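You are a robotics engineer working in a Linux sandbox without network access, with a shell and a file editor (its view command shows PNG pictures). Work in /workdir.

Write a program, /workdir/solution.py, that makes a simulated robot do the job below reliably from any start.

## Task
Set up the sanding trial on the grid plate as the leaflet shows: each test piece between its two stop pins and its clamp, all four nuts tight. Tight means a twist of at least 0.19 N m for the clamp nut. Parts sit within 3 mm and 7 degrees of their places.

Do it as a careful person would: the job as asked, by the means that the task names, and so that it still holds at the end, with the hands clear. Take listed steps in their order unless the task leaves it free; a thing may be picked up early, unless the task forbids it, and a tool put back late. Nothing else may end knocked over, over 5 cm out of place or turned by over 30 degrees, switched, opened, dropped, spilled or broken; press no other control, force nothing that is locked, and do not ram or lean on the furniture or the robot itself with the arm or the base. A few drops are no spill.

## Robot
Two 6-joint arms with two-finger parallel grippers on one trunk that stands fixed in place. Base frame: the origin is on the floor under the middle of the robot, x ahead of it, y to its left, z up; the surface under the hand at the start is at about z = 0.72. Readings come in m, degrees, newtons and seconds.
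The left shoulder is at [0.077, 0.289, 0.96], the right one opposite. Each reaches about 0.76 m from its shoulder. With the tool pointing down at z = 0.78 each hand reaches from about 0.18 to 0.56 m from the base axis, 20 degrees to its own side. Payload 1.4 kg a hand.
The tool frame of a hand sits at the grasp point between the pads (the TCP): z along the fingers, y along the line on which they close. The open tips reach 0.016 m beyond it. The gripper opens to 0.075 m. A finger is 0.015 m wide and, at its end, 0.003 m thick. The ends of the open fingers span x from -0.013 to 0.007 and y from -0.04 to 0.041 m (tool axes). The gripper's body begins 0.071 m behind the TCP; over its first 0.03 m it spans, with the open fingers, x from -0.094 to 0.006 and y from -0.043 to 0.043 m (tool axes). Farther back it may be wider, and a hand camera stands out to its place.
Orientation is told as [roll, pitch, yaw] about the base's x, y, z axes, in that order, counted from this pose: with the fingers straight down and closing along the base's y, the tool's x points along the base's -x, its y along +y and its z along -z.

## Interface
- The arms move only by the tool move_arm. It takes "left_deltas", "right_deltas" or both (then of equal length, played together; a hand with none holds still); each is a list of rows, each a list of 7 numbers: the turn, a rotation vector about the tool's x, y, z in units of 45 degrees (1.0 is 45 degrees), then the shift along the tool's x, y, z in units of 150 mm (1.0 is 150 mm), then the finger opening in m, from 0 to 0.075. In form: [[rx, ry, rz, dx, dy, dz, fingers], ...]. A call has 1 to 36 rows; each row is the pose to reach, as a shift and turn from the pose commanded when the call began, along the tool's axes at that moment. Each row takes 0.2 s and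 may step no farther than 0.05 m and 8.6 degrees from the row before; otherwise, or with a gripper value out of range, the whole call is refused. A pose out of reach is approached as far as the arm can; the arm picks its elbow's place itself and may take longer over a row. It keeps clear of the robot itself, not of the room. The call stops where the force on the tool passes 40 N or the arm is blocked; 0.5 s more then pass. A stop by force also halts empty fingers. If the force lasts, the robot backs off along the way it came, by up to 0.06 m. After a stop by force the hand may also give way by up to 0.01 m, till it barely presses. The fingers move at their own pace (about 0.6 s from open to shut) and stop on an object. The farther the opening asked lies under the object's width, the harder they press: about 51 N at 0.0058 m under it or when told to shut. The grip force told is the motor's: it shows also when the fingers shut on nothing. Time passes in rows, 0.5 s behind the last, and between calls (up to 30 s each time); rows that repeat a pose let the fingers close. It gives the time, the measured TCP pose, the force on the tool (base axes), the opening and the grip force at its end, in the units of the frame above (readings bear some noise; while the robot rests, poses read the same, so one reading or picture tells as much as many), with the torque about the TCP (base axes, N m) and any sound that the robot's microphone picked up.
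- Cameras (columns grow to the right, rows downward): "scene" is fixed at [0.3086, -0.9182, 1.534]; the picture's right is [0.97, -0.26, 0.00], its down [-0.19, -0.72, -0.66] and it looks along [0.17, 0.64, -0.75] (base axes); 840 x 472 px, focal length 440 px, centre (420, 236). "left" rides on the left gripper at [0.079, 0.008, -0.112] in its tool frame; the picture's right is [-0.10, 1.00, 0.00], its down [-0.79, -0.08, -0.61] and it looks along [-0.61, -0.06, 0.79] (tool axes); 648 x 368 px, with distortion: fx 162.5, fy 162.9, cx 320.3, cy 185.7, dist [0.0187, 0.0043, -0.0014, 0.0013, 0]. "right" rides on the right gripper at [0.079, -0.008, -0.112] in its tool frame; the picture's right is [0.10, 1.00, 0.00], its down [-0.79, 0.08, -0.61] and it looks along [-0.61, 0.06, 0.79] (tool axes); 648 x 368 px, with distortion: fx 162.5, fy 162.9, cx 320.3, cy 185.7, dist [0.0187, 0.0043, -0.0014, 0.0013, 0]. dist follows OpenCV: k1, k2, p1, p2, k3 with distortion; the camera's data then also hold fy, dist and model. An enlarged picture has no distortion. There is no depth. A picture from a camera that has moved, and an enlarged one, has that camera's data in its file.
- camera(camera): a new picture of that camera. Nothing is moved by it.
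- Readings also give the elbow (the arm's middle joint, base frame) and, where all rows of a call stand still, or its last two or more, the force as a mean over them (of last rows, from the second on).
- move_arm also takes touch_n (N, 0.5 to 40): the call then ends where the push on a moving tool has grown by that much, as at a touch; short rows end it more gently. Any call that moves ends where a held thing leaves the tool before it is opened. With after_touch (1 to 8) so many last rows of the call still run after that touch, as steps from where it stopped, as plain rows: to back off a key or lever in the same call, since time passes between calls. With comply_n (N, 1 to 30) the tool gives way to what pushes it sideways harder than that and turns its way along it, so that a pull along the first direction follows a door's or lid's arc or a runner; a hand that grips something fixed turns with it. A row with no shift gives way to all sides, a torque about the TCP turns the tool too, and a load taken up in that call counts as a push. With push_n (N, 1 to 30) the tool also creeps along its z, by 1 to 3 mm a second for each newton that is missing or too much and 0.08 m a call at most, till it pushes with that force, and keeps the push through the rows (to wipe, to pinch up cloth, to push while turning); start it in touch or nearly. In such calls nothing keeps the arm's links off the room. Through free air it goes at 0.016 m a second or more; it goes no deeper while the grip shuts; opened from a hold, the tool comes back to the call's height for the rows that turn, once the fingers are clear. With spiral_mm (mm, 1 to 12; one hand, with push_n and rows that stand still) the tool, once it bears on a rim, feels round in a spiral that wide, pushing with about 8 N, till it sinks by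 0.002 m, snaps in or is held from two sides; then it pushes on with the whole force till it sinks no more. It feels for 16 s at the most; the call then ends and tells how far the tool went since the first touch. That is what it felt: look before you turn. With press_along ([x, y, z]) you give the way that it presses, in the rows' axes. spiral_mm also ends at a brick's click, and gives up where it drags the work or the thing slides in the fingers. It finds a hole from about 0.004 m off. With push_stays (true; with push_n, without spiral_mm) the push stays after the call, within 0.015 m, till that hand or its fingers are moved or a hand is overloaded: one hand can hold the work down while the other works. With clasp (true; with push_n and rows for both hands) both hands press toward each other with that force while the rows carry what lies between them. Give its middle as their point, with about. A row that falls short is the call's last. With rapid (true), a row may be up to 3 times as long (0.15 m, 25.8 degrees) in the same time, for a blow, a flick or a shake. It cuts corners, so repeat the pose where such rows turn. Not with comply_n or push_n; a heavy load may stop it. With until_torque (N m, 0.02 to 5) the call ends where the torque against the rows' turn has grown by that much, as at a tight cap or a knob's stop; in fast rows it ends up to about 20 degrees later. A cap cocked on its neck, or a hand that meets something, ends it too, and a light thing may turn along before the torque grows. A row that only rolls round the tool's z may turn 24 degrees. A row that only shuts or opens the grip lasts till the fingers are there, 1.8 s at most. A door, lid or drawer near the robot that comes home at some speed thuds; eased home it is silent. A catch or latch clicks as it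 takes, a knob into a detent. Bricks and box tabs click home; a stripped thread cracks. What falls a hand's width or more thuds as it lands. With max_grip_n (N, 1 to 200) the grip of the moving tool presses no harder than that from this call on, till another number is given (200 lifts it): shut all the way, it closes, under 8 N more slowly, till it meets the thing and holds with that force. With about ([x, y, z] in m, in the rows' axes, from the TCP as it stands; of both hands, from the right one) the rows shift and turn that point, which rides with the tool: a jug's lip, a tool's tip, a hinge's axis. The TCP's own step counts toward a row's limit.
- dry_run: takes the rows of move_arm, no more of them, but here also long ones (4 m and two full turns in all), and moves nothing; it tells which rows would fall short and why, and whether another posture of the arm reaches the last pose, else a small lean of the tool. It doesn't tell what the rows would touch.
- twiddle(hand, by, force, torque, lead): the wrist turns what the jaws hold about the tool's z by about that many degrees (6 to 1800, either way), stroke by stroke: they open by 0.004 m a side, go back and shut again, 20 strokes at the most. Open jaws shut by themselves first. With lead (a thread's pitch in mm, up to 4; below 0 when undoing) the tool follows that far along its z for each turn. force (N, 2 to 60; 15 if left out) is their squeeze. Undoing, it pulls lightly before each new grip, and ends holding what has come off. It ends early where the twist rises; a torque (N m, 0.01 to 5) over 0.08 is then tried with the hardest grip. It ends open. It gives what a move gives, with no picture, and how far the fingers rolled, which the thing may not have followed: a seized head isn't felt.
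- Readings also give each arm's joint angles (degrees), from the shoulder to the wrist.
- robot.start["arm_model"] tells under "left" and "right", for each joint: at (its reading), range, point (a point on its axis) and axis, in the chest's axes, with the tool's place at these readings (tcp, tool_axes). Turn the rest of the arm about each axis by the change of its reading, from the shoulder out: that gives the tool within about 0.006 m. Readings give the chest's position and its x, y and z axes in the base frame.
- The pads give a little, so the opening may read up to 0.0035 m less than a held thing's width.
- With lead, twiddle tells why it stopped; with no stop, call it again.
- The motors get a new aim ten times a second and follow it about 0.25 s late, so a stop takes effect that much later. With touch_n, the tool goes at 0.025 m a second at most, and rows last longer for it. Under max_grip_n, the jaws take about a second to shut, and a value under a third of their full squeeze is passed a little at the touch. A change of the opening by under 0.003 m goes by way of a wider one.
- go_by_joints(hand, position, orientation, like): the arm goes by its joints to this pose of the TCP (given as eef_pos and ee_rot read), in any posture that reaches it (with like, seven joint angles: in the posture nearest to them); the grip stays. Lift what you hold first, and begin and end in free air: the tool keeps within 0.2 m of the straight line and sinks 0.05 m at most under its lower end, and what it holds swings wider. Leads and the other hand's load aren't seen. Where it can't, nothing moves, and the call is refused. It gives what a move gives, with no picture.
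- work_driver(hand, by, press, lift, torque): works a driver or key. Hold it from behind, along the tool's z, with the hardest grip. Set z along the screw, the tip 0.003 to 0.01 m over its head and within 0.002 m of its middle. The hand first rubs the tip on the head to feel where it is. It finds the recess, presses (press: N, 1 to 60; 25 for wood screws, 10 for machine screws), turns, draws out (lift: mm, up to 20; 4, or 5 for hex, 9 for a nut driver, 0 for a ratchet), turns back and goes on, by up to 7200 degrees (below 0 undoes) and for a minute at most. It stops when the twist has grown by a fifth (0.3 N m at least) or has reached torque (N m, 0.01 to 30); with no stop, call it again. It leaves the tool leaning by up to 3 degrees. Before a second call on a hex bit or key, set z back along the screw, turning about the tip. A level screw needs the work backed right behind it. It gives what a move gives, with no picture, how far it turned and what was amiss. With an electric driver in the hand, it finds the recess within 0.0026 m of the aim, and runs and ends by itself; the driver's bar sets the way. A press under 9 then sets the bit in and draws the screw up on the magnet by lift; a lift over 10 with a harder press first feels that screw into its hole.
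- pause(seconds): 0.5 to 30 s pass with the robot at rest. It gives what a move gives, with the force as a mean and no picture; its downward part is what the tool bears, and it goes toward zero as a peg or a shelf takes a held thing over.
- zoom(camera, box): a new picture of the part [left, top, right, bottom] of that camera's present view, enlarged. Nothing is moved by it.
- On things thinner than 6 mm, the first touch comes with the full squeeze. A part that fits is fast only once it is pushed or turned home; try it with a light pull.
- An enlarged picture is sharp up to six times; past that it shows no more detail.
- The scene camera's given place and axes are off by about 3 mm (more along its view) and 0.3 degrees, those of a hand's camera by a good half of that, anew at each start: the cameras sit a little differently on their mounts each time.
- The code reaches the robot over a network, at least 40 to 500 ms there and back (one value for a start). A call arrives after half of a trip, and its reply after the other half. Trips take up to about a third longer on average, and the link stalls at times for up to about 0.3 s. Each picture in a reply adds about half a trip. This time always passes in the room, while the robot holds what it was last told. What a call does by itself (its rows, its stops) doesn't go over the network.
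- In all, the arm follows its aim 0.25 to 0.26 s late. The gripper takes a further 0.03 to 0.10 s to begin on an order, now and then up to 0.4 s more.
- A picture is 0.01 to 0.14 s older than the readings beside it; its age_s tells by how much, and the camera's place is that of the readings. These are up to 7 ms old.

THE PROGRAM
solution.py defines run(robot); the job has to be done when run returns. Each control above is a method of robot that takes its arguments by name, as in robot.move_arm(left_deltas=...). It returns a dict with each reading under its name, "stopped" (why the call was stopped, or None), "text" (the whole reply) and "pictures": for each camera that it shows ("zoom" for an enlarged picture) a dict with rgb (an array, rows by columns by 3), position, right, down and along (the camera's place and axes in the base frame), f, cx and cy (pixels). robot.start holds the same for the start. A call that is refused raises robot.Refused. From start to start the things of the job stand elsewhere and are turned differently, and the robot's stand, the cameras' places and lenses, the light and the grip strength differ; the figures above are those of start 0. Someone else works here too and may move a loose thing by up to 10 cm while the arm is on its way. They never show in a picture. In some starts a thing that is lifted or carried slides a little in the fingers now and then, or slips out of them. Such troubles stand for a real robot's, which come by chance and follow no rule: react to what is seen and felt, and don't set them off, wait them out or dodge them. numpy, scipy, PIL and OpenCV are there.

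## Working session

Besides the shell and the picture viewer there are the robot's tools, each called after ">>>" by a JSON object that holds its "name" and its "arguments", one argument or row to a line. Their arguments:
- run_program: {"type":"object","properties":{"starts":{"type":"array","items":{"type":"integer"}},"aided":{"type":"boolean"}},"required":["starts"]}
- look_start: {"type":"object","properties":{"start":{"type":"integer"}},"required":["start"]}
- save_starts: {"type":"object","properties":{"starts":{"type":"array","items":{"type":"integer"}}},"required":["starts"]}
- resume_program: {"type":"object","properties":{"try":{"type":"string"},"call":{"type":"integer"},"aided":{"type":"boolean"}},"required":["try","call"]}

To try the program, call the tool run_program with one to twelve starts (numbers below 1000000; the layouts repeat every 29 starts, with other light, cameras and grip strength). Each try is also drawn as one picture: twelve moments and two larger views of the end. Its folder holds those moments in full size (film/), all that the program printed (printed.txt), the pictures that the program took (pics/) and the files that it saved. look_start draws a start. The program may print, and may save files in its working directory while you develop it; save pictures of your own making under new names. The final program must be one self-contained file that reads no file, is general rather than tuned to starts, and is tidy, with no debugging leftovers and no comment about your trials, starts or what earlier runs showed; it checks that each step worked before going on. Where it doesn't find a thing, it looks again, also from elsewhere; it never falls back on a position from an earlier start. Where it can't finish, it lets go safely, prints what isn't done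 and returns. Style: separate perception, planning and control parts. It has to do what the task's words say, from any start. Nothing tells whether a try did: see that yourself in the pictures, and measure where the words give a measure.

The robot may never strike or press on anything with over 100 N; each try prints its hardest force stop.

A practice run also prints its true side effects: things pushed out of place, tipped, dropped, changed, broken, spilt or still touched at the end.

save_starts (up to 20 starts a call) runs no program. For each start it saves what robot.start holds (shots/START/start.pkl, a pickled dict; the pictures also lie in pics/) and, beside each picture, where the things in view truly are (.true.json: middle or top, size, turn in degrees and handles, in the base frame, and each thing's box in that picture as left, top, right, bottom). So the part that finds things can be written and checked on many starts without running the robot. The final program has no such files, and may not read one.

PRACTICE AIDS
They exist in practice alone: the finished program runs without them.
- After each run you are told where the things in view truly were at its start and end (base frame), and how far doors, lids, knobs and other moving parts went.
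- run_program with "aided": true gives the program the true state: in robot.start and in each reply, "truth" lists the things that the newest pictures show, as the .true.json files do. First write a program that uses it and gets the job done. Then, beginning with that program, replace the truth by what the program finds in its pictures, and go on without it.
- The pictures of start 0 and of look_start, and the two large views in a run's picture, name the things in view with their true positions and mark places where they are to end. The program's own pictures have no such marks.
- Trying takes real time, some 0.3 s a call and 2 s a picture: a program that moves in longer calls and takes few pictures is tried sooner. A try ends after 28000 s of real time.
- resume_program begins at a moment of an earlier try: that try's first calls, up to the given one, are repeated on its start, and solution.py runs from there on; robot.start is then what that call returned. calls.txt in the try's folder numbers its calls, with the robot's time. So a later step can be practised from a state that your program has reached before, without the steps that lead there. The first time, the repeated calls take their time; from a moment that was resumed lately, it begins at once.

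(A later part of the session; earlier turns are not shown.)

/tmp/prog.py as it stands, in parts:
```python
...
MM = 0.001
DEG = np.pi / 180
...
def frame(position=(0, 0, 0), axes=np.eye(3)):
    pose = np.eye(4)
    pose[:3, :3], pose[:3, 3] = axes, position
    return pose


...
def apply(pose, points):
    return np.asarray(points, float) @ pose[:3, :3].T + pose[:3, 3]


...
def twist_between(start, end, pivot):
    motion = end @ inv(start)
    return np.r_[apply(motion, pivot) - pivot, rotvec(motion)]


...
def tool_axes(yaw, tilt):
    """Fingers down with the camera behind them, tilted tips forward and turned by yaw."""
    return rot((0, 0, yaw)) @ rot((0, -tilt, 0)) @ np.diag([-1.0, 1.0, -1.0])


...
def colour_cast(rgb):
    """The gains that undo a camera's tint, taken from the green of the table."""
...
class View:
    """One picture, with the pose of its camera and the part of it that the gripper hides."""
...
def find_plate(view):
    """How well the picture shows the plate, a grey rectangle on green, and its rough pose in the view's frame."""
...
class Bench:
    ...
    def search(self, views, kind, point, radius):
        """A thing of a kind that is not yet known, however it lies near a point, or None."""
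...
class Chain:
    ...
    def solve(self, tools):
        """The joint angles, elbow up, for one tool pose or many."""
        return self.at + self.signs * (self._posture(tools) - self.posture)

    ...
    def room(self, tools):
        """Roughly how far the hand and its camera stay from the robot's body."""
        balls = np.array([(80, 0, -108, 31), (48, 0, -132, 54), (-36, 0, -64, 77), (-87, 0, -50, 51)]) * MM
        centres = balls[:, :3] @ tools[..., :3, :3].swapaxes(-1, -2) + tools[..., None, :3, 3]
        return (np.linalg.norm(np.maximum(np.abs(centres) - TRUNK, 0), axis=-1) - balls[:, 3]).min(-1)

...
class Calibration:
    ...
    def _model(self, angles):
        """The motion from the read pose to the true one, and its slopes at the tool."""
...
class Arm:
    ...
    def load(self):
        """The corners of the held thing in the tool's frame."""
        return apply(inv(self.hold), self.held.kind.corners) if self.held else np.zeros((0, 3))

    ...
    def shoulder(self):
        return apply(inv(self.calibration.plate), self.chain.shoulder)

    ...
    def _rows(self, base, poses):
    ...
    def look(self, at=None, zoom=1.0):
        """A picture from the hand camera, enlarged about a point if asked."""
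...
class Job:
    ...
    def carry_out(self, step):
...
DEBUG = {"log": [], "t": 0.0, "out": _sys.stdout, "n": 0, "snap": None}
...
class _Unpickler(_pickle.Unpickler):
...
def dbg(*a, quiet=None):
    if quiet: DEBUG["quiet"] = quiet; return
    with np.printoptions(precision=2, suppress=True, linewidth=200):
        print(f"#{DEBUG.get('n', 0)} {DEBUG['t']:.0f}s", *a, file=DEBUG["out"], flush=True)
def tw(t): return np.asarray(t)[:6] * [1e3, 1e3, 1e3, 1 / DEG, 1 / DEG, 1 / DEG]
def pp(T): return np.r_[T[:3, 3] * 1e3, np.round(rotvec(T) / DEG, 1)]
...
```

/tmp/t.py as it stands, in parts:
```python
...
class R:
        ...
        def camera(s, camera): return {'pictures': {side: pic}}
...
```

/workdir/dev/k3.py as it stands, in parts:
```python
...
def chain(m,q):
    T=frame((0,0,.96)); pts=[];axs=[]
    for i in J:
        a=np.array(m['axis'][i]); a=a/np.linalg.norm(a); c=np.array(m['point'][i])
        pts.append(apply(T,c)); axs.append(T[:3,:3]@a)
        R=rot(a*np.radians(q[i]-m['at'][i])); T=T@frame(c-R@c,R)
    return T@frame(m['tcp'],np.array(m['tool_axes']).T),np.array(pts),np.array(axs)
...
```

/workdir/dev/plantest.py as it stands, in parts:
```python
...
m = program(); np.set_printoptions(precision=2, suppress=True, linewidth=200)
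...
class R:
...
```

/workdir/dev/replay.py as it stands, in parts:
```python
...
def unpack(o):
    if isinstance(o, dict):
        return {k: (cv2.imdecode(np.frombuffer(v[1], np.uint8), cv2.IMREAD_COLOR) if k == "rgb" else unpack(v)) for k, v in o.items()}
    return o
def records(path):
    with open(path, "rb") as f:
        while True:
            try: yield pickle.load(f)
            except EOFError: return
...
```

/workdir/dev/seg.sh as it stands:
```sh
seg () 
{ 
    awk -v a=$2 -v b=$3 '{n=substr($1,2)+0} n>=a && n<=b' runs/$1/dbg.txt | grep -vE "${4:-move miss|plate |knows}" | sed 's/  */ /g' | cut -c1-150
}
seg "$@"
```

```bash
cd /workdir && bash dev/seg.sh 042_start23 325 408 "move miss|plate |knows" | cut -c1-130 | grep -v "line up 7\|settle"; grep -E "leg |sink 4 " runs/042_start24/dbg.txt | sed 's/  */ /g' | cut -c1-110 | head -40
```

```text
#325 359s hold [-0.32 0.01 0.57 -0.41 -0.34 0.16] 0.81
#329 362s line up 3 [ 1.11 -0.37 -2.42 -0.04 -0.13 -0.06] [-0.4 -0.4 1.6]
#331 363s line up 0 [ 2.38 -1.87 2.23 -0.36 -0.51 -0.18] [-1.4 0. 1.5]
#333 364s line up -0.7 [ 0.48 -0.46 1.71 -0.27 -0.24 0.33] [ 0.1 -1. -1.2]
#334 366s sink 4 [ 2.55 -1.88 9.4 -0.44 -0.94 -0.27] [-1. 1.4 2.8]
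#336 368s hold [-0.16 0.02 0.3 -0.23 0.12 -0.11] 0.79
#340 371s line up 3 [ 0.09 -0.61 -3.64 0.21 0.08 -0.29] [-0.2 -0.2 0.2]
#341 373s sink 4 [-3.13 -0.38 9.63 -0.6 -0.7 0.45] [-0.4 -0.3 3. ]
#343 375s hold [-0.01 -0.01 -0.07 0.05 0.77 0.02] 0.77
#347 377s line up 3 [-0.84 0.35 -5.21 0.05 0. 0.13] [ 0.1 -0.6 1.5]
#349 379s line up 0 [ 0.34 -0.29 1.21 -0.13 -0.24 0.09] [-0.1 0.6 2.3]
#350 381s sink 4 [ 0.99 -2.86 9.61 -0.71 -1.14 -0.05] [-1.6 0.9 3.4]
#352 382s hold [ 0.08 -0.02 -0.09 0.01 -0.34 -0.08] 0.76
#356 385s line up 3 [ 1.51 -1.43 -1.88 -0.12 -0.2 -0.03] [ 0.1 -0.2 0.6]
#358 386s line up 0 [ 1.71 -0.69 1.22 -0.15 -0.56 0.04] [-1. 0. 0.8]
#360 388s line up -0.7 [-1.32 1.27 -0.68 0.08 0.1 0.01] [0.9 0. 5.2]
#364 390s line up 3 [-0.89 -0.86 -2.63 0.03 0.2 -0.43] [-1.2 0.9 2.7]
#366 392s line up 0 [ 1.39 0.79 1.73 0.02 -0.46 0.38] [0.6 0.7 0. ]
#368 393s line up -0.7 [-0.21 1.43 1.06 0.18 -0.04 0.28] [ 2.5 -1.3 -3.9]
#372 396s line up 3 [-1.27 -0.06 -4.23 0.02 0.41 -0.11] [0.6 0. 1.1]
#373 398s sink 4 [-0.78 -0.83 9.78 -0.38 -1.56 0.3 ] [-0.5 1.2 3. ]
#375 400s hold [ 0. 0.01 0.01 -0.11 -0.03 -0.07] 0.77
#379 402s line up 3 [ 0.89 -1.68 -2.39 0.14 -0.18 -0.33] [-4.1 3.8 3.9]
#381 404s line up 0 [ 0.53 -1.18 1.24 -0.32 -0.31 0.12] [-0.4 1.1 1.2]
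#383 405s line up -0.7 [-0.99 1.7 0.56 0.08 0.3 0.32] [-0.3 0.1 -0.3]
#387 408s line up 3 [-0.43 0.14 -4.25 -0.02 0.06 -0.09] [-2.6 0.8 5.2]
#388 410s sink 4 [-1.94 -3.41 9.53 -0.55 -0.99 0.33] [ 0.5 -0.3 2.4]
#390 412s hold [-0.16 0.02 0.31 -0.14 -0.36 -0.13] 0.73
#390 412s !! the stop pin does not go into its place
#390 412s STEP stop pin D
#395 416s hold [-0.04 0.08 0.03 0.01 0.17 -0.4 ] 0.7
#397 420s sink -4 [-1.42 0.25 -2.22 -0.04 -0.05 -0.17] [-0.5 0.4 1.2]
#407 438s search stop pin [ -14. -200. -10.] 90 0.91 [ -14. -200. -9.] 89 0.91
#407 438s !! the stop pin lies where no hand can take it
#407 438s STEP stop pin D
#40 70s leg right final cost 1.4 tilts [35, 35] yaws -23 30 width 13 27
#64 95s sink 4 [-1.26 -0.39 5.06 -0.09 0.02 0.07] [-1.2 -0.9 2.3]
#70 101s leg right final cost 1.0 tilts [30, 30] yaws -8 30 width 13 27
#91 125s sink 4 [-1.01 -0.89 4.81 -0.27 -0.01 -0.03] [-0.3 -0.4 0.9]
#97 131s leg right final cost 1.0 tilts [30, 30] yaws -8 30 width 13 27
#125 159s sink 4 [-1.32 0.21 3.04 0.03 0.05 -0.11] [-0.3 -1.6 1.5]
#131 165s leg right final cost 1.1 tilts [30, 30] yaws -23 15 width 13 27
#154 190s sink 4 [-1.27 -0.57 3.85 -0.14 -0.14 -0.06] [-0.1 0. 1. ]
#160 196s leg right final cost 1.8 tilts [40, 40] yaws -8 15 width 13 27
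#187 223s sink 4 [-1.46 -0.71 3.73 0.12 -0.11 0.23] [0.4 0.3 1.9]
#193 229s leg right final cost 1.8 tilts [40, 40] yaws -8 15 width 13 27
#216 255s sink 4 [ 9.94 1.77 14.32 0.37 -2.56 0.4 ] [-1.5 -2. 5.9]
#223 262s sink 4 [-1.59 0.39 11.31 0.11 -0.64 0.1 ] [-4.6 -1. 7. ]
#232 270s sink 4 [-2.07 -0.25 4.14 -0.16 -0.25 0.26] [-0.8 -0.6 1.2]
#238 276s leg right final cost 1.8 tilts [40, 40] yaws -23 0 width 13 27
#258 297s sink 4 [-1.77 0.04 5.06 0.03 -0.17 -0.07] [-2.3 -0.8 -0.1]
#264 303s leg right final cost 2.3 tilts [45, 45] yaws -23 0 width 13 27
#284 325s sink 4 [ 1.9 -0.06 9.64 -0.19 -1.3 0.19] [-1.7 -1.7 2.6]
#291 332s sink 4 [ 1.6 0.87 9.53 -0.05 -1.19 -0.06] [-2.3 0.3 3.3]
#298 338s sink 4 [ 0.89 -0.67 9.45 -0.12 -0.8 0.31] [-0.7 0.2 1.8]
#309 348s sink 4 [ 1.93 1.33 9.62 0.02 -1.2 0.18] [-1.2 -1.4 2.7]
#318 355s sink 4 [-0.81 -0.64 9.59 -0.23 -1.19 0.1 ] [-1.2 -1.6 3.2]
#333 367s sink 4 [ 1.32 -0.58 9.37 -0.15 -0.89 0.04] [-1.4 0. 2.6]
#340 374s sink 4 [-2.04 1.93 9.01 0.12 -0.97 0.16] [-1.9 -1. 2.3]
#355 387s sink 4 [-1.6 -0.53 9.37 0.23 -1.04 0.11] [-1.2 -0.9 3.5]
#374 414s leg right final cost 0.0 tilts [5, 1] yaws -6 0 width 13 27
#397 446s sink 4 [-0. -0.25 4.88 -0.08 -0.22 -0.03] [ 0.3 -0.2 1.3]
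#404 456s leg left final cost 0.6 tilts [20, 20] yaws -3 0 width 50 64
#435 485s leg left final cost 1.7 tilts [30, 30] yaws -67 0 width 50 64
```

```bash
cd /workdir && cat build.sh; cat dev/expdrop.py | head -30; python3 - <<'E'
import json
print(json.load(open('/workdir/shots/27/pics/000_scene.true.json'))['things'][1])
E
cat > dev/platecheck.py <<'E'
import sys; sys.path.insert(0,'/workdir/dev')
from plantest import *
import re
m.DEBUG["robot"] = None
for folder in sorted(glob.glob('/workdir/runs/04[2]_*') + glob.glob('/workdir/runs/039_*')):
    s = int(folder.split('start')[1])
    snaps = sorted(glob.glob(folder + '/snap_*.pkl'), key=lambda f: int(f.split('_')[-1][:-4]))
    start = unpack(next(records(folder + '/calls.pkl')))
    pic = start['pictures']['scene']; match, plate = find_plate(View(pic, colour_cast(pic['rgb'])))
    out = [s, 'scene', round(match, 2), None if plate is None else np.round(m.pp(plate)[[0, 1, 2, 5]])]
    for snap in (snaps[0], snaps[-1]):
        d = m._Unpickler(open(snap, 'rb')).load()
        for arm in (d['right'], d['left']):
            c = arm.calibration
            read = frame((0.42, arm.chain.shoulder[1] * 0.7, 0.78), tool_axes(0, 0)); a = arm.chain.solve(read)
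            off = (c.plate @ c._model(a)[0] @ read - read)[:3, 3]
            out += [arm.side[0], np.round((c.plate - plate)[:3, 3] / MM), np.round((c.plate - plate)[:3, 3] / MM - off / MM)]
    print(*out)
E
python3 dev/platecheck.py
```

```text
#!/bin/bash
# build.sh [experiment] -> development build; build.sh resume RUN CALL; build.sh final -> the clean program
cd /workdir
if [ "$1" = final ]; then cat src/[1-9]_*.py | grep -v '^ *dbg(' | grep -v ': dbg(' > solution.py
elif [ "$1" = resume ]; then cat src/[1-9]_*.py ${4:+dev/$4.py} dev/recorder.py | sed "s|^RESUME = None|RESUME = ('$(ls -d /workdir/runs/$2*)', $3)|" > solution.py
elif [ -n "$1" ]; then cat src/[1-9]_*.py dev/$1.py dev/recorder.py > solution.py
else cat src/[1-9]_*.py dev/recorder.py > solution.py; fi
python3 -m py_compile solution.py && rm -rf __pycache__

# ---- experiment: drops every thing once
import os as _os
DROP = dict(rng=np.random.default_rng(int(_os.getcwd().split("start")[-1]) + int(_os.getcwd().split("/")[-1][:3])), step=None, left=0)
_carry, _bring, _attempt0 = Job.carry_out, Job.bring, Job.attempt
def _attempt3(self, step):
    DROP["left"] = DROP["rng"].random() < (0.12 if step.kind in (PIN, NUT) else 1)
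    try: _attempt0(self, step)
    except Trouble as t:
        dbg("!! GAVE UP", t); self.book(step, Thing(step.kind, step.place, seated=step.kind is PIN)); self.started.clear()
Job.attempt = _attempt3
def _bring2(self, arm, place):
    if DROP["left"]:
        DROP["left"] = 0; rng = DROP["rng"]
        share = 1 - 0.6 * rng.random() ** 1.5
        a, b = arm.pose, arm.raised(place @ arm.hold)
        goal = nudge(twist_between(a, b, a[:3, 3]) * share, a[:3, 3]) @ a
        goal = shifted(goal, *rng.normal(size=2) * 0.008)
        if share and arm.is_easy(goal): arm.move(goal)
        thing, arm.held = arm.held, None; arm.calibration.load = 0
        arm.set_grip(min(OPEN, arm.opening + 0.012)); self.robot.pause(seconds=1.5)
        r = self.robot.camera(camera=arm.side)
        dbg("!! DROP", thing.kind.name, round(share, 2), pp(thing.pose))
        name = {PIN: "stop pin", NUT: "clamp nut", CLAMP: "side clamp"}.get(thing.kind, thing.kind.name)
        T = r.get("truth") or []
        for t in T if isinstance(T, list) else T["things"]:
            if t["name"] == name: dbg("   truth", apply(inv(arm.calibration.plate), t["centre"]) / MM, {k: v for k, v in t.items() if k in ("size", "yaw", "tilt")})
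        raise Lost(thing, "was dropped")
    return _bring(self, arm, place)
Job.bring = _bring2
{'name': 'stop pin', 'centre': [0.678, -0.5, 0.743], 'size': [0.013, 0.013, 0.028], 'yaw': -93.0, 'tilt': 0, 'foot_top_z': [0.729, 0.757], 'box': [379, 84, 385, 93]}
15 scene 1.31 [ 406. -248.  736.    0.] r [ 2. -8. -8.] [9. 1. 1.] l [15. -1. -2.] [ 9. -1.  3.] r [ 2. -4. -8.] [9. 1. 2.] l [15. -0. -3.] [10. -0.  3.]
16 scene 1.77 [ 412. -260.  736.    0.] r [-6. 25. -4.] [ 5. 13.  1.] l [-18.   1.   2.] [-2.  4.  5.] r [-7. 28. -3.] [ 5. 13.  1.] l [-18.   1.   2.] [-2.  4.  5.]
17 scene 0.95 [ 370. -152.  736.   -3.] r [-3. -4. -6.] [-5.  3.  3.] l [-4. -6. -1.] [-10.   3.   4.] r [-7. -0. -8.] [-5.  1.  4.] l [-16. -16.  -1.] [-21.   3.   5.]
18 scene 1.41 [ 370. -200.  736.    0.] r [-16.  -6.   1.] [-4.  5.  2.] l [-4. -4.  0.] [-9. -0.  5.] r [-17.  -8.   1.] [-3.  4.  3.] l [-4. -4.  0.] [-9. -0.  5.]
31 scene 1.75 [ 466. -194.  736.    0.] r [-9. -5. -6.] [-1. -5. -0.] l [ 1. -7. -5.] [-3. -6.  3.] r [ -7. -12.  -6.] [-0. -7.  0.] l [ 1. -7. -5.] [-3. -6.  3.]
33 scene 1.57 [ 418. -290.  736.    0.] r [-18. -12.  -5.] [-4. -5.  3.] l [ -6. -26.  -6.] [-19.  -6.   3.] r [-18.  -8.  -5.] [-3. -6.  3.] l [ -6. -26.  -6.] [-19.  -6.   3.]
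35 scene 1.09 [ 406. -260.  736.    0.] r [-9. 11. -4.] [ 9. 15.  0.] l [ 6. 13. -5.] [14.  8.  2.] r [-9. 10. -2.] [ 9. 15.  1.] l [ 6. 13. -5.] [14.  8.  2.]
36 scene 0.87 [274.  70. 736.  45.] r [  93. -168.   -6.] [  91. -169.    3.] l [  97. -173.   -1.] [  89. -169.    3.] r [  88. -163.   -8.] [  89. -172.    3.] l [  97. -172.   -6.] [  89. -169.    2.]
22 scene 1.19 [ 334. -248.  736.    0.] r [-21.  -4.  -7.] [-19.  -0.   5.] l [-16.   6.  -2.] [-10.  -7.   4.] r [-21.  -4.  -7.] [-19.  -1.   4.] l [-18.   6.  -2.] [-11.  -5.   2.]
23 scene 1.16 [ 406. -296.  736.    0.] r [-4. -6. -3.] [ 9. -0.  3.] l [14. -0. -5.] [14. -4.  3.] r [-4. -6. -3.] [ 9. -0.  3.] l [14. -0. -5.] [14. -4.  3.]
24 scene 1.16 [ 460. -152.  736.    0.] r [ 6.  3. -8.] [4. 4. 1.] l [-18. -12.   3.] [-3. -4.  5.] r [ 5. -2. -9.] [5. 3. 1.] l [-17. -11.   1.] [-2. -2.  4.]
25 scene 1.56 [ 316. -254.  736.    0.] r [22. -1. -4.] [-1. -1.  4.] l [17.  5. -4.] [3. 6. 1.] r [21. -3. -6.] [-1. -0.  3.] l [16.  4. -3.] [2. 6. 0.]
27 scene 1.45 [ 472. -254.  736.    0.] r [-25.  -2.  -9.] [-7.  8. -1.] l [16.  4. -5.] [-4.  5.  2.] r [-25.  -3.  -9.] [-6.  7. -1.] l [16.  4. -5.] [-4.  5.  2.]
```

```bash
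cd /workdir && cat > dev/expprobe.py <<'E'

# ---- experiment: probes the robot's body with dry runs, then tells the truth at each sink
import re as _re, pickle as _pk
_do = Job.do
def _do2(self):
    arm = self.right; rng = np.random.default_rng(1); out = []
    for k in range(170):
        bearing = rng.uniform(-70, 70) * DEG; z = rng.uniform(0.75, 1.0)
        yaw = bearing + rng.choice([0, 0, 1]) * rng.uniform(-90, 90) * DEG + rng.uniform(-20, 20) * DEG; tilt = rng.uniform(-20, 25) * DEG
        poses = [frame((*(arm.chain.shoulder[:2] + r * np.array([np.cos(bearing), np.sin(bearing)])), z), tool_axes(yaw, tilt)) for r in np.r_[0.4, np.linspace(0.31, 0.1, 35)]]
        try: r = self.robot._robot.dry_run(right_deltas=arm._rows(arm.drive.aim, poses))
        except self.robot.Refused as e: continue
        out.append((poses, [key for key in r if "fall short" in key], r["text"]))
    _pk.dump(out, open("probes.pkl", "wb"))
    step = [s for s in self.steps if s not in self.done][0]
    self.carry_out(step)
Job.do = _do2
_sink = Job.sink
def _sink2(self, arm, place, height):
    def truth(tag):
        r = self.robot.camera(camera=arm.side)
        T = r.get("truth") or []
        for t in T if isinstance(T, list) else T["things"]:
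            if t["name"] == "stop pin" and t["centre"][2] > 0.7395 and t["centre"][1] > -0.36: dbg("   truth", tag, np.array(t["centre"]) / MM, t["tilt"], t["foot_top_z"], "est", tw(twist_between(place, arm.held.pose, place[:3, 3])))
    truth("before")
    h = _sink(self, arm, place, height)
    truth("after"); arm.look(place[:3, 3], 4)
    return h
Job.sink = _sink2
Job.free_hands = lambda self: None
Job.use0 = Job.use
Job.use = lambda self, arm: arm and self.use0(arm)
E
./build.sh resume 042_start24 264 expprobe
```

```text
(no output)
```

>>> {"name": "resume_program", "arguments": {
  "try": "042_start24",
  "call": 264,
  "aided": true
}}

```text
start 24: the program ran to its end; ended at 409 s after 280 calls; force stops 0; side effects: tf pin7 is still touched; picture: runs/044_start24/film.png
truly, at the start (base frame, m): beech test piece middle [0.449, 0.107, 0.734], turned -93.0 degrees; stop pin middle [0.637, -0.406, 0.743], turned -98.0 degrees; stop pin middle [0.631, -0.446, 0.743], turned -98.0 degrees; side clamp middle [0.305, -0.366, 0.725], turned -74.0 degrees; primed test piece middle [0.337, 0.223, 0.734], turned -157.0 degrees; stop pin middle [0.625, -0.485, 0.743], turned -98.0 degrees; stop pin middle [0.62, -0.525, 0.743], turned -98.0 degrees; side clamp middle [0.362, -0.504, 0.725], turned -115.0 degrees; brass test piece middle [0.701, -0.021, 0.734], turned -55.0 degrees; stop pin middle [0.676, -0.412, 0.743], turned -98.0 degrees; stop pin middle [0.67, -0.451, 0.743], turned -98.0 degrees; side clamp middle [0.456, -0.37, 0.725], turned -88.0 degrees; lacquered test piece middle [0.513, 0.229, 0.734], turned 129.0 degrees; stop pin middle [0.665, -0.491, 0.743], turned -98.0 degrees; stop pin middle [0.659, -0.531, 0.743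], turned -98.0 degrees; side clamp middle [0.476, -0.478, 0.725], turned -31.0 degrees
truly, at the end (base frame, m): beech test piece middle [0.449, 0.107, 0.734], turned -93.0 degrees; stop pin middle [0.562, -0.022, 0.738], turned -60.0 degrees; stop pin middle [0.53, -0.086, 0.738], turned -60.0 degrees; side clamp middle [0.305, -0.366, 0.725], turned -74.0 degrees; primed test piece middle [0.337, 0.223, 0.734], turned -157.0 degrees; stop pin middle [0.53, -0.118, 0.738], turned -60.0 degrees; stop pin middle [0.562, 0.01, 0.738], turned -45.0 degrees; side clamp middle [0.362, -0.504, 0.725], turned -115.0 degrees; brass test piece middle [0.701, -0.021, 0.734], turned -55.0 degrees; stop pin middle [0.466, -0.182, 0.738], turned -75.0 degrees; stop pin middle [0.466, -0.214, 0.738], turned -75.0 degrees; side clamp middle [0.456, -0.37, 0.725], turned -88.0 degrees; lacquered test piece middle [0.513, 0.229, 0.734], turned 129.0 degrees; stop pin middle [0.498, -0.278, 0.738], turned -76.0 degrees; stop pin middle [0.483, -0.311, 0.765], turned -91.0 degrees; side clamp middle [0.476, -0.478, 0.725], turned -31.0 degrees
Stopped: the stop pin does not go into its place
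Not done: stop pin at D
Not done: beech test piece at A
Not done: primed test piece at B
Not done: brass test piece at C
Not done: lacquered test piece at D
Not done: clamp at A
Not done: clamp at B
Not done: clamp at C
Not done: clamp at D
Not done: nut at A
Not done: nut at B
Not done: nut at C
Not done: nut at D
```

```bash
cd /workdir && grep -E "truth|sink|hold|spot" runs/044_start24/dbg.txt | sed 's/  */ /g' | cut -c1-160; python3 dev/pics.py 044_start24:$(grep "truth after" runs/044_start24/dbg.txt | head -4 | awk '{printf "%s%d", (NR>1?",":""), substr($1,2)+1-264}') ; cat dev/pics.py
```

```text
#269 328s spot [ 1.69 -0.31 -0.98 0.05 -0.02 -0. ] 0.84 z 4.4
#271 330s spot [-0.76 0.03 -0.26 0.03 -0.03 -0. ] 0.75 z 4.1
#274 333s spot [-0.66 -0.04 1.31 -0. -0.06 -0. ] 0.83 z 5.4
#276 334s hold [ 0.46 -0.41 2.43 -0.5 1.92 0.65] 0.38
#276 334s hold2 [-0.87 -0.75 5.03 1.27 5.58 -0.81] 0.88
#280 340s hold [-3.37 1.15 4.64 -0.88 1.49 0.53] 0.75
#285 344s truth before [ 487. -311. 758.] 7 [0.743, 0.773] est [-2.22 -0.09 17.97 0.01 -0.23 -0.11]
#286 347s sink 4 [ 2.48 -0.34 9.88 -0.15 -1.6 -0.03] [-2.7 0. 4.4]
#287 347s truth after [ 492. -311. 750.] 9 [0.735, 0.765] est [ 2.48 -0.34 9.88 -0.15 -1.6 -0.03]
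#290 349s hold [-1.4 0.06 2.47 -0.35 0.27 0.06] 0.87
#295 352s truth before [ 483. -310. 759.] 7 [0.744, 0.774] est [-3.12 0.41 18.35 -0.07 -0.07 -0.04]
#296 355s sink 4 [ 0.43 0.62 9.66 -0.08 -1.29 0.13] [-3.4 1.9 6.2]
#297 355s truth after [ 487. -310. 750.] 9 [0.735, 0.765] est [ 0.43 0.62 9.66 -0.08 -1.29 0.13]
#300 356s hold [-0.35 0.01 0.65 -0.23 0.15 -0.03] 0.8
#305 359s truth before [ 483. -311. 759.] 7 [0.744, 0.774] est [-3.3 -0.87 18.19 0.02 0.1 -0. ]
#306 362s sink 4 [ 0.79 -0.41 9.46 -0.03 -0.93 0.07] [-0.9 0.3 3.4]
#307 362s truth after [ 487. -311. 750.] 9 [0.735, 0.765] est [ 0.79 -0.41 9.46 -0.03 -0.93 0.07]
#310 364s hold [ 0.05 0.08 0.04 0.31 -0.62 -0.49] 0.75
#315 366s truth before [ 483. -309. 760.] 7 [0.745, 0.775] est [-2.46 1.12 19.09 0. -0.13 -0.01]
#316 369s sink 4 [ 2.29 1.25 9.33 -0.01 -1.21 0.07] [-2.3 -0.4 2. ]
#317 369s truth after [ 488. -310. 750.] 8 [0.735, 0.765] est [ 2.29 1.25 9.33 -0.01 -1.21 0.07]
#320 371s hold [-0.12 -0.05 0.17 -0.32 0.35 0.23] 0.79
#335 380s truth before [ 480. -310. 755.] 7 [0.741, 0.77] est [-5.04 0.78 14.63 -0.01 -0.19 0.39]
#336 383s sink 4 [-1.52 0.8 9.34 -0.01 -1.31 0.4 ] [-1.7 0.4 2.7]
#337 383s truth after [ 484. -310. 750.] 9 [0.735, 0.765] est [-1.52 0.8 9.34 -0.01 -1.31 0.4 ]
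#340 385s hold [ 0. -0.01 0.02 -0.07 0.18 -0.1 ] 0.82
#345 387s truth before [ 483. -311. 759.] 7 [0.745, 0.774] est [-2.19 -0.86 18.55 -0.03 -0.01 -0.25]
#346 390s sink 4 [ 2.53 -0.6 9.4 -0.07 -1.32 -0.1 ] [-1.7 0.7 3.2]
#347 390s truth after [ 488. -311. 750.] 9 [0.735, 0.765] est [ 2.53 -0.6 9.4 -0.07 -1.32 -0.1 ]
#350 392s hold [ 0.07 -0.03 -0.13 -0.11 0.05 -0. ] 0.83
#359 397s truth before [ 481. -309. 755.] 8 [0.74, 0.77] est [-4.8 1.29 14.27 -0.08 -0.11 -0.1 ]
#360 400s sink 4 [-1.47 0.88 9.53 -0.14 -1.13 -0.25] [-0.7 0.3 2.3]
#361 400s truth after [ 484. -309. 750.] 9 [0.735, 0.765] est [-1.47 0.88 9.53 -0.14 -1.13 -0.25]
#364 401s hold [ 0.02 0.04 0.03 0.08 -0.24 -0.28] 0.8
#369 404s truth before [ 480. -312. 759.] 7 [0.744, 0.774] est [-5.93 -1.15 18.39 -0.04 -0.19 0.08]
#370 407s sink 4 [-2.02 -0.28 9.47 -0.02 -0.95 0.23] [-1.9 0.5 1.7]
#371 407s truth after [ 484. -311. 750.] 8 [0.735, 0.765] est [-2.02 -0.28 9.47 -0.02 -0.95 0.23]
#374 409s hold [ 0.04 -0.04 -0.12 -0.17 0.38 0.1 ] 0.76
"""pics.py RUN:call ... : the raw pictures of recorded calls on one sheet."""
import sys; sys.path.insert(0,'/workdir/dev')
from replay import *
ims = []
for a in sys.argv[1:]:
    run, calls = a.split(':'); calls = [int(c) for c in calls.split(',')]
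    it = records(sorted(glob.glob(f'/workdir/runs/{run}*'))[0] + '/calls.pkl'); next(it)
    for n, (name, kw, r) in enumerate(it, 1):
        if n in calls:
            im = list(unpack(r)['pictures'].values())[0]['rgb'].copy()
            cv2.putText(im, f'{run[-7:]}:{n}', (5, 20), 0, 0.6, (255, 255, 0), 2); ims.append(im)
        if n >= max(calls): break
sheet(ims, 2, 'show')
```

```bash
cd /workdir && bash dev/seg.sh 042_start24 264 300 "move miss|knows" | grep -E "spot|hold|plate|settle|closed|lifted" | cut -c1-130 | head -24; sed -n 30,50p dev/show.py; grep -n "def fit_solids" -B75 -A45 src/3_perception.py | cut -d- -f2- | cut -c1-125
```

```text
#268 307s plate [0. 0. 0. 0. 0. 0.] sd [0.71 0.86 0.86] 0.0 0
#269 307s spot [-0.03 -0.16 -0.07 0.02 -0.03 0. ] 0.91 z 5.3
#271 309s spot [-0.46 0.72 -0.83 0.01 -0.02 0. ] 0.79 z 4.5
#272 311s settle [ 0.1 -0.78 -0.75 0.03 -0.1 -0.09] [0. 0.1 1.1]
#273 311s spot [-0.86 -0.09 0.47 0.02 -0.06 0. ] 0.92 z 4.9
#274 312s closed 0.0112 [-1.8 1.8 0.7]
#275 312s hold [ 0.13 -0.38 0.63 0.26 -0.15 -0.39] 0.14
#275 312s hold2 [-3.5 0.07 8.34 0.93 8.55 -0.53] 0.77
#276 316s lifted 0.0112 [ 4.1 -2. -1.3]
#278 318s plate [ 0.02 -0.04 0.25 -0. -0.02 0.04] sd [0.15 0.11 0.11] 0.94 22
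#279 318s hold [-2.02 0.25 3.18 0.58 0.27 -0.53] 0.77
#281 321s plate [-0.08 -0.12 -0.04 -0.04 0.01 0.01] sd [0.19 0.12 0.12] 0.94 7
#283 322s plate [-0.05 0.06 -0.07 0.01 0.01 -0. ] sd [0.2 0.13 0.13] 0.98 4
#286 326s hold [-0.57 0.06 1.06 -0.22 0.55 0.35] 0.74
#288 328s plate [ 0.16 -0.08 0.17 -0.03 -0.05 -0. ] sd [0.19 0.12 0.12] 0.9 6
#290 329s plate [-0.1 -0.45 -0.18 -0.03 0.02 -0.08] sd [0.18 0.12 0.11] 1.0 6
#293 333s hold [-0.22 0.03 0.42 -0.02 -0.24 0.29] 0.69
#295 335s plate [-0.09 -0.12 -0.09 -0.03 0.02 -0.01] sd [0.19 0.13 0.12] 0.92 6
#297 336s plate [ 0.09 0.45 0.06 0.03 -0.02 0.06] sd [0.18 0.12 0.12] 0.94 5
#300 340s hold [-0.02 0.04 0. 0.07 0.09 0.03] 0.73
            hid = g["fits"][-1][0].hidden if len(g["fits"]) == 1 else v.hidden
            cv2.drawContours(im, cv2.findContours(hid, cv2.RETR_LIST, cv2.CHAIN_APPROX_NONE)[0], -1, (0, 200, 255), 1)
            for vv, a, b in g["fits"]:
                draw(vv, a.solids, im, colour=(255, 255, 0)); draw(vv, b.solids, im, colour=(255, 0, 255) if b.score > .55 else (255, 0, 0))
        if "studs" in sys.argv: draw(v, [t.solids[0] for t in m.Bench().studs], im, colour=(0, 255, 0))
        cv2.putText(im, str(n) + (" %.2f" % g["fits"][0][2].score if len(g["fits"]) == 1 else ""), (5, 20), 0, 0.7, (255, 255, 0), 2); ims.append(im)
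    sheet(ims, 2 if len(ims) > 1 else 1, "show")

def rim_marks(view, pose, reach):
    """Edge marks along the four edges of the plate's face."""
    corners = apply(pose, [(PLATE_NEAR, -PLATE_SIDE, 0), (PLATE_FAR, -PLATE_SIDE, 0),
                           (PLATE_FAR, PLATE_SIDE, 0), (PLATE_NEAR, PLATE_SIDE, 0)])
    runs = np.repeat(np.roll(corners, -1, 0) - corners, 40, 0)
    points = np.repeat(corners, 40, 0) + runs * np.tile(np.linspace(0.03, 0.97, 40), 4)[:, None]
    tangent = view.pixels(points + 0.002 * runs) - view.pixels(points)
    normals = tangent[:, ::-1] * (-1, 1) / (np.linalg.norm(tangent, axis=1)[:, None] + 1e-12)
    marks = edge_marks(view, points, normals, "steel", max(2, reach * view.scale(pose[:3, 3])))
    marks.noise *= 2
    return marks


@dataclass
class Fit:
    """How a model has to be moved, about a pivot, to match a picture."""
    twist: np.ndarray
    spread: np.ndarray
    edges: float        # share of the visible outline that matches
    spots: int          # holes and letters that match


def fit_model(view, measure, reaches, prior, pivot):
    """Moves a model until the marks from measure(motion, reach) agree with it, within a prior spread."""
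    weight = np.zeros((7, 7))
    weight[:6, :6], weight[6, 6] = np.linalg.inv(prior), 1 / 0.4 ** 2
    state = np.zeros(7)             # the twist, and how much wider than life the edges look
    for reach in reaches:
        motion = nudge(state, pivot)
        marks = measure(motion, reach)
        points = apply(inv(motion), marks.points)

        def misses(x):
            gaps = ((view.pixels(apply(nudge(x, pivot), points)) - marks.pixels) * marks.normals).sum(1)
            return gaps + x[6] * marks.is_edge

        for tolerance in (8, 4, 2, 1.5, 1.5):
            miss = misses(state)
            slopes = np.stack([(misses(state + 1e-5 * e) - miss) / 1e-5 for e in np.eye(7)], 1)
            trust = 1 / (marks.noise ** 2 + (miss / tolerance) ** 2) / (1 + (miss / (3 * tolerance * marks.noise)) ** 2)
            information = slopes.T @ (slopes * trust[:, None]) + weight
            state = state - np.linalg.solve(information, slopes.T @ (trust * miss) + weight @ state)
    allowed = np.where(marks.is_edge, 0.3 * MM * view.scale(pivot), 2 * marks.noise)
    close = np.abs(misses(state)) < np.clip(allowed, 1.5, np.where(marks.is_edge, 2.2, np.inf))
    return Fit(state[:6], np.linalg.inv(information)[:6, :6],
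               (close * marks.is_edge).sum() / max(marks.sought, 12), int((close * (1 - marks.is_edge)).sum()) // 2)


def fit_plate(view, things, clamps, prior, pivot):
    """Fits the plate, as far as it shows between the things, and the clamps that sit on its studs."""
    view = view.without([thing for thing in things if thing not in clamps])
    face = view.without(clamps)
    on_studs = [shifted(clamp.pose, *min(STUD_FEET - clamp.pose[:3, 3], key=np.linalg.norm))
                for clamp in clamps if distance(clamp.pose, view.pose) < 0.2]
    outlines = [apply(pose, solid) for pose in on_studs for solid in (CLAMP.solids[0], CLAMP.faces[0][0])]
    sideways = twist_map(frame(pivot), np.zeros(3))[:2]
    doubt = np.sqrt(np.trace(sideways @ prior @ sideways.T))

    def measure(pose, reach):
        marks = [rim_marks(face, pose, reach)]
        if reach < 13 * MM:
            marks.append(hole_marks(face, pose, reach))
            for solid in outlines:
                marks.append(outline_marks(view, [apply(pose, solid)], "blue", max(2, reach * view.scale(solid[0]))))
                marks[-1].noise *= 3
        if reach < 3 * MM:
            marks.append(letter_marks(face, pose))
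        return Marks.join(marks)

    reaches = [r * MM for r in (50, 30, 16) if doubt > r * MM / 3] + [np.clip(4 * doubt, 6 * MM, 12 * MM), 2.5 * MM]
    fits = [fit_model(view, measure, reaches[first:], prior, pivot) for first in range(len(reaches) - 1)]
    return max(fits, key=lambda fit: fit.spots + 10 * fit.edges)


321:def fit_solids(view, groups, reach, prior, pivot):
    """Fits groups of (solids, colour) that move as one, starting from up to reach off."""
    def measure(motion, pixels):
        return Marks.join([outline_marks(view, [apply(motion, s) for s in solids], colour, pixels)
                           for solids, colour in groups])

    first = max(4.0, reach * view.scale(groups[0][0][0].mean(0)))
    return fit_model(view, measure, np.geomspace(first, 3, 4), prior, pivot)


def find_plate(view):
    """How well the picture shows the plate, a grey rectangle on green, and its rough pose in the view's frame."""
    step = 6 * MM
    xs, ys = np.arange(0.1, 0.8, step), np.arange(-0.8, 0.5, step)
    height = TABLE_HEIGHT - TABLE
    colours = view.colours()
    votes = view.at(np.stack(np.meshgrid(xs, ys, height, indexing="ij"), -1)[:, :, 0],
                    (colours["grey"] & ~colours["black"]) * 1.0 - colours["green"])
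    x, y = np.meshgrid(*[np.arange(-42, 43) * step] * 2, indexing="ij")
    best, pose = 0.0, None
    for yaw in np.arange(-45, 46, 3) * DEG:
        u, v = x * np.cos(yaw) + y * np.sin(yaw), y * np.cos(yaw) - x * np.sin(yaw)
        outside = np.maximum(np.maximum(PLATE_NEAR - u, u - PLATE_FAR), np.abs(v) - PLATE_SIDE)
        inner, ring = outside < 0, (outside > 0) & (outside < 0.02)
        shape = inner / inner.sum() - ring / ring.sum()
        match = cv2.filter2D(votes, -1, shape.astype(np.float32), borderType=cv2.BORDER_CONSTANT)[xs < 0.6]
        i, j = np.unravel_index(match.argmax(), match.shape)
        if match[i, j] > best:
            best, pose = match[i, j], level(xs[i], ys[j], height, yaw)
    return best, pose


def surface_at(points):
    x, y = points[..., 0], points[..., 1]
    return np.where((PLATE_NEAR < x) & (x < PLATE_FAR) & (np.abs(y) < PLATE_SIDE), 0.0, TABLE)


def colour_mask(view, kind):
    """The pixels that may belong to a kind of part. Glare makes black look grey, which counts off the plate."""
    colours = view.colours()
    if kind is RACK:
        return colours["wood"] | colours["black"]
    if kind.vivid:
        return colours[kind.colour]
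    x, y = np.meshgrid(np.linspace(PLATE_NEAR, PLATE_FAR, 9), np.linspace(-PLATE_SIDE, PLATE_SIDE, 13))
    points = np.array([(*spot, z) for spot in zip(x.ravel(), y.ravel()) for z in (TABLE, 0)])
```

```bash
cd /workdir && (python3 dev/show.py 042_start24 269 271 273 275 279 286 && cp pics/show.png pics/show_a.png)
```

```text
(no output)
```

View /workdir/pics/show_a.png

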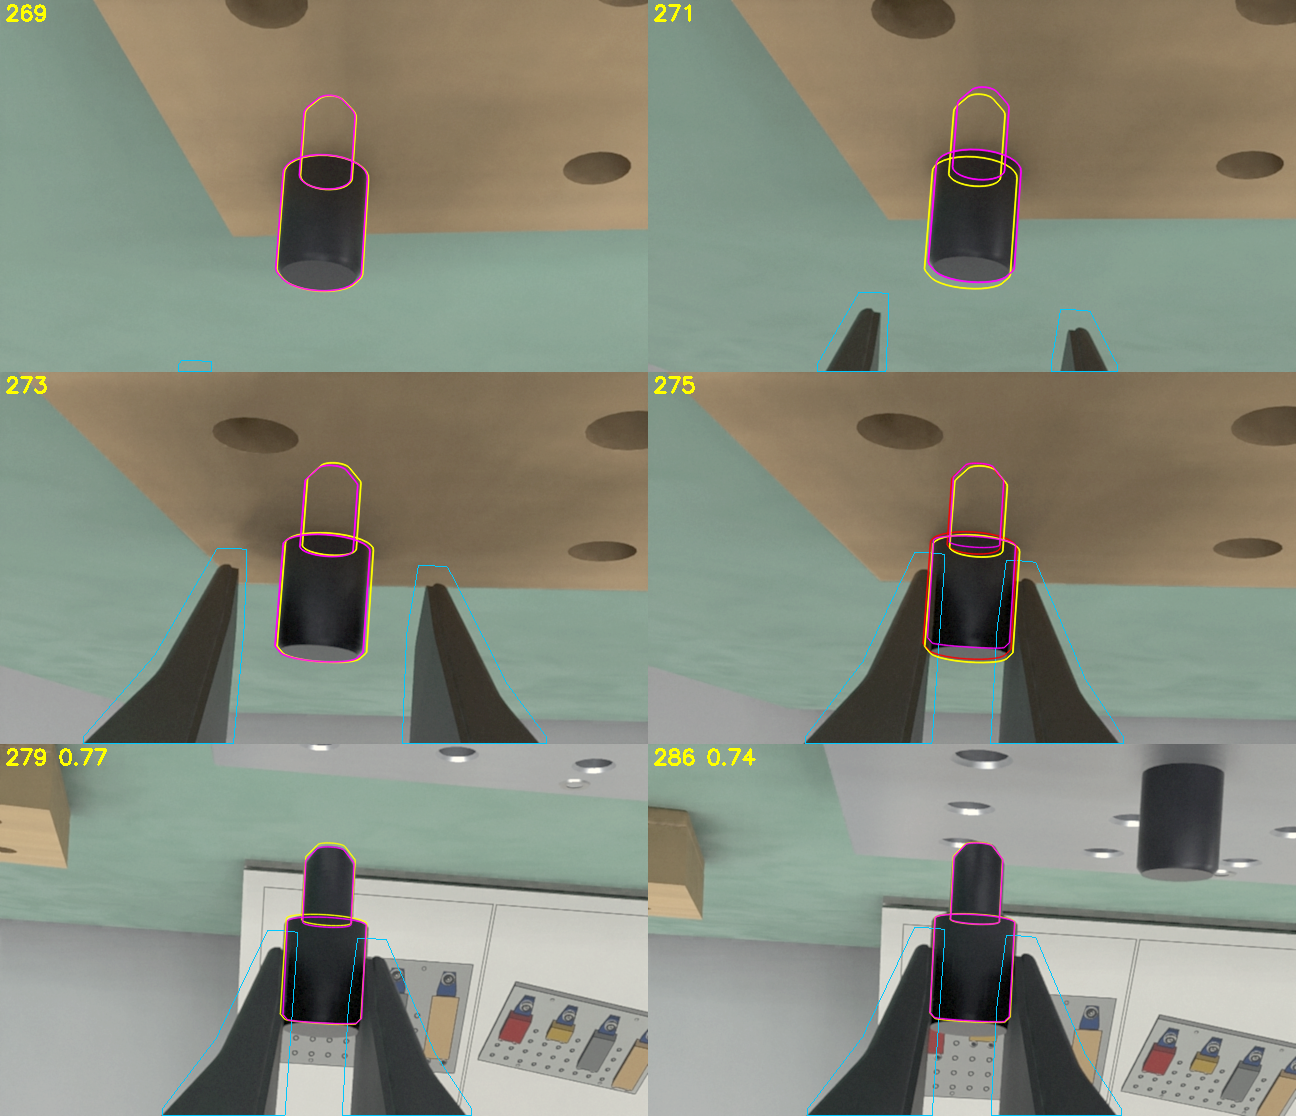

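```bash
cd /workdir && (python3 dev/show.py 042_start22 949 960 975 977 982 996 && cp pics/show.png pics/show_a.png) & 
cd /workdir && cat > dev/probefit.py <<'E'
import sys; sys.path.insert(0,'/workdir/dev')
from plantest import *
import re
P = pickle.load(open('/workdir/runs/044_start24/probes.pkl', 'rb'))
job = Job(R(pickle.load(open(f'/workdir/shots/24/start.pkl', 'rb')))); c = job.right.chain
print(len(P), P[0][1], c.shoulder, c.points[:2])
for poses, keys, text in P:
    if not keys: print("none", round(c.room(poses[-1]) / MM)); continue
    k = re.search(r"row (\d+): ([^;]*)", keys[0]); row = int(k[1]); T = poses[row - 1]; a = c.solve(T)
    if "body" not in k[2] or c.room(T) > 0:
        cam = apply(T, (0.08, 0, -0.108))
        print(row, k[2][:40], "room", round(c.room(T) / MM), "cam", np.round((cam - c.shoulder) / MM), "r", round(np.hypot(*(cam - c.shoulder)[:2]) / MM), np.round(a / DEG))
E
python3 dev/probefit.py > /tmp/pf.txt; wait; grep -c . /tmp/pf.txt; head -1 /tmp/pf.txt; grep -v "^none" /tmp/pf.txt | cut -c1-150 | sort -t'[' -k3 | head -70
```

```text
2
170 ['right hand would fall short'] [ 0.06 -0.3   0.92] [[ 0.06 -0.3   0.92]
 [ 0.08 -0.31  0.96]]
170 ['right hand would fall short'] [ 0.06 -0.3   0.92] [[ 0.06 -0.3   0.92]Traceback (most recent call last):
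  File "/workdir/dev/probefit.py", line 9, in <module>
    k = re.search(r"row (\d+): ([^;]*)", keys[0]); row = int(k[1]); T = poses[row - 1]; a = c.solve(T)
                                                             ~^^^
TypeError: 'NoneType' object is not subscriptable
```

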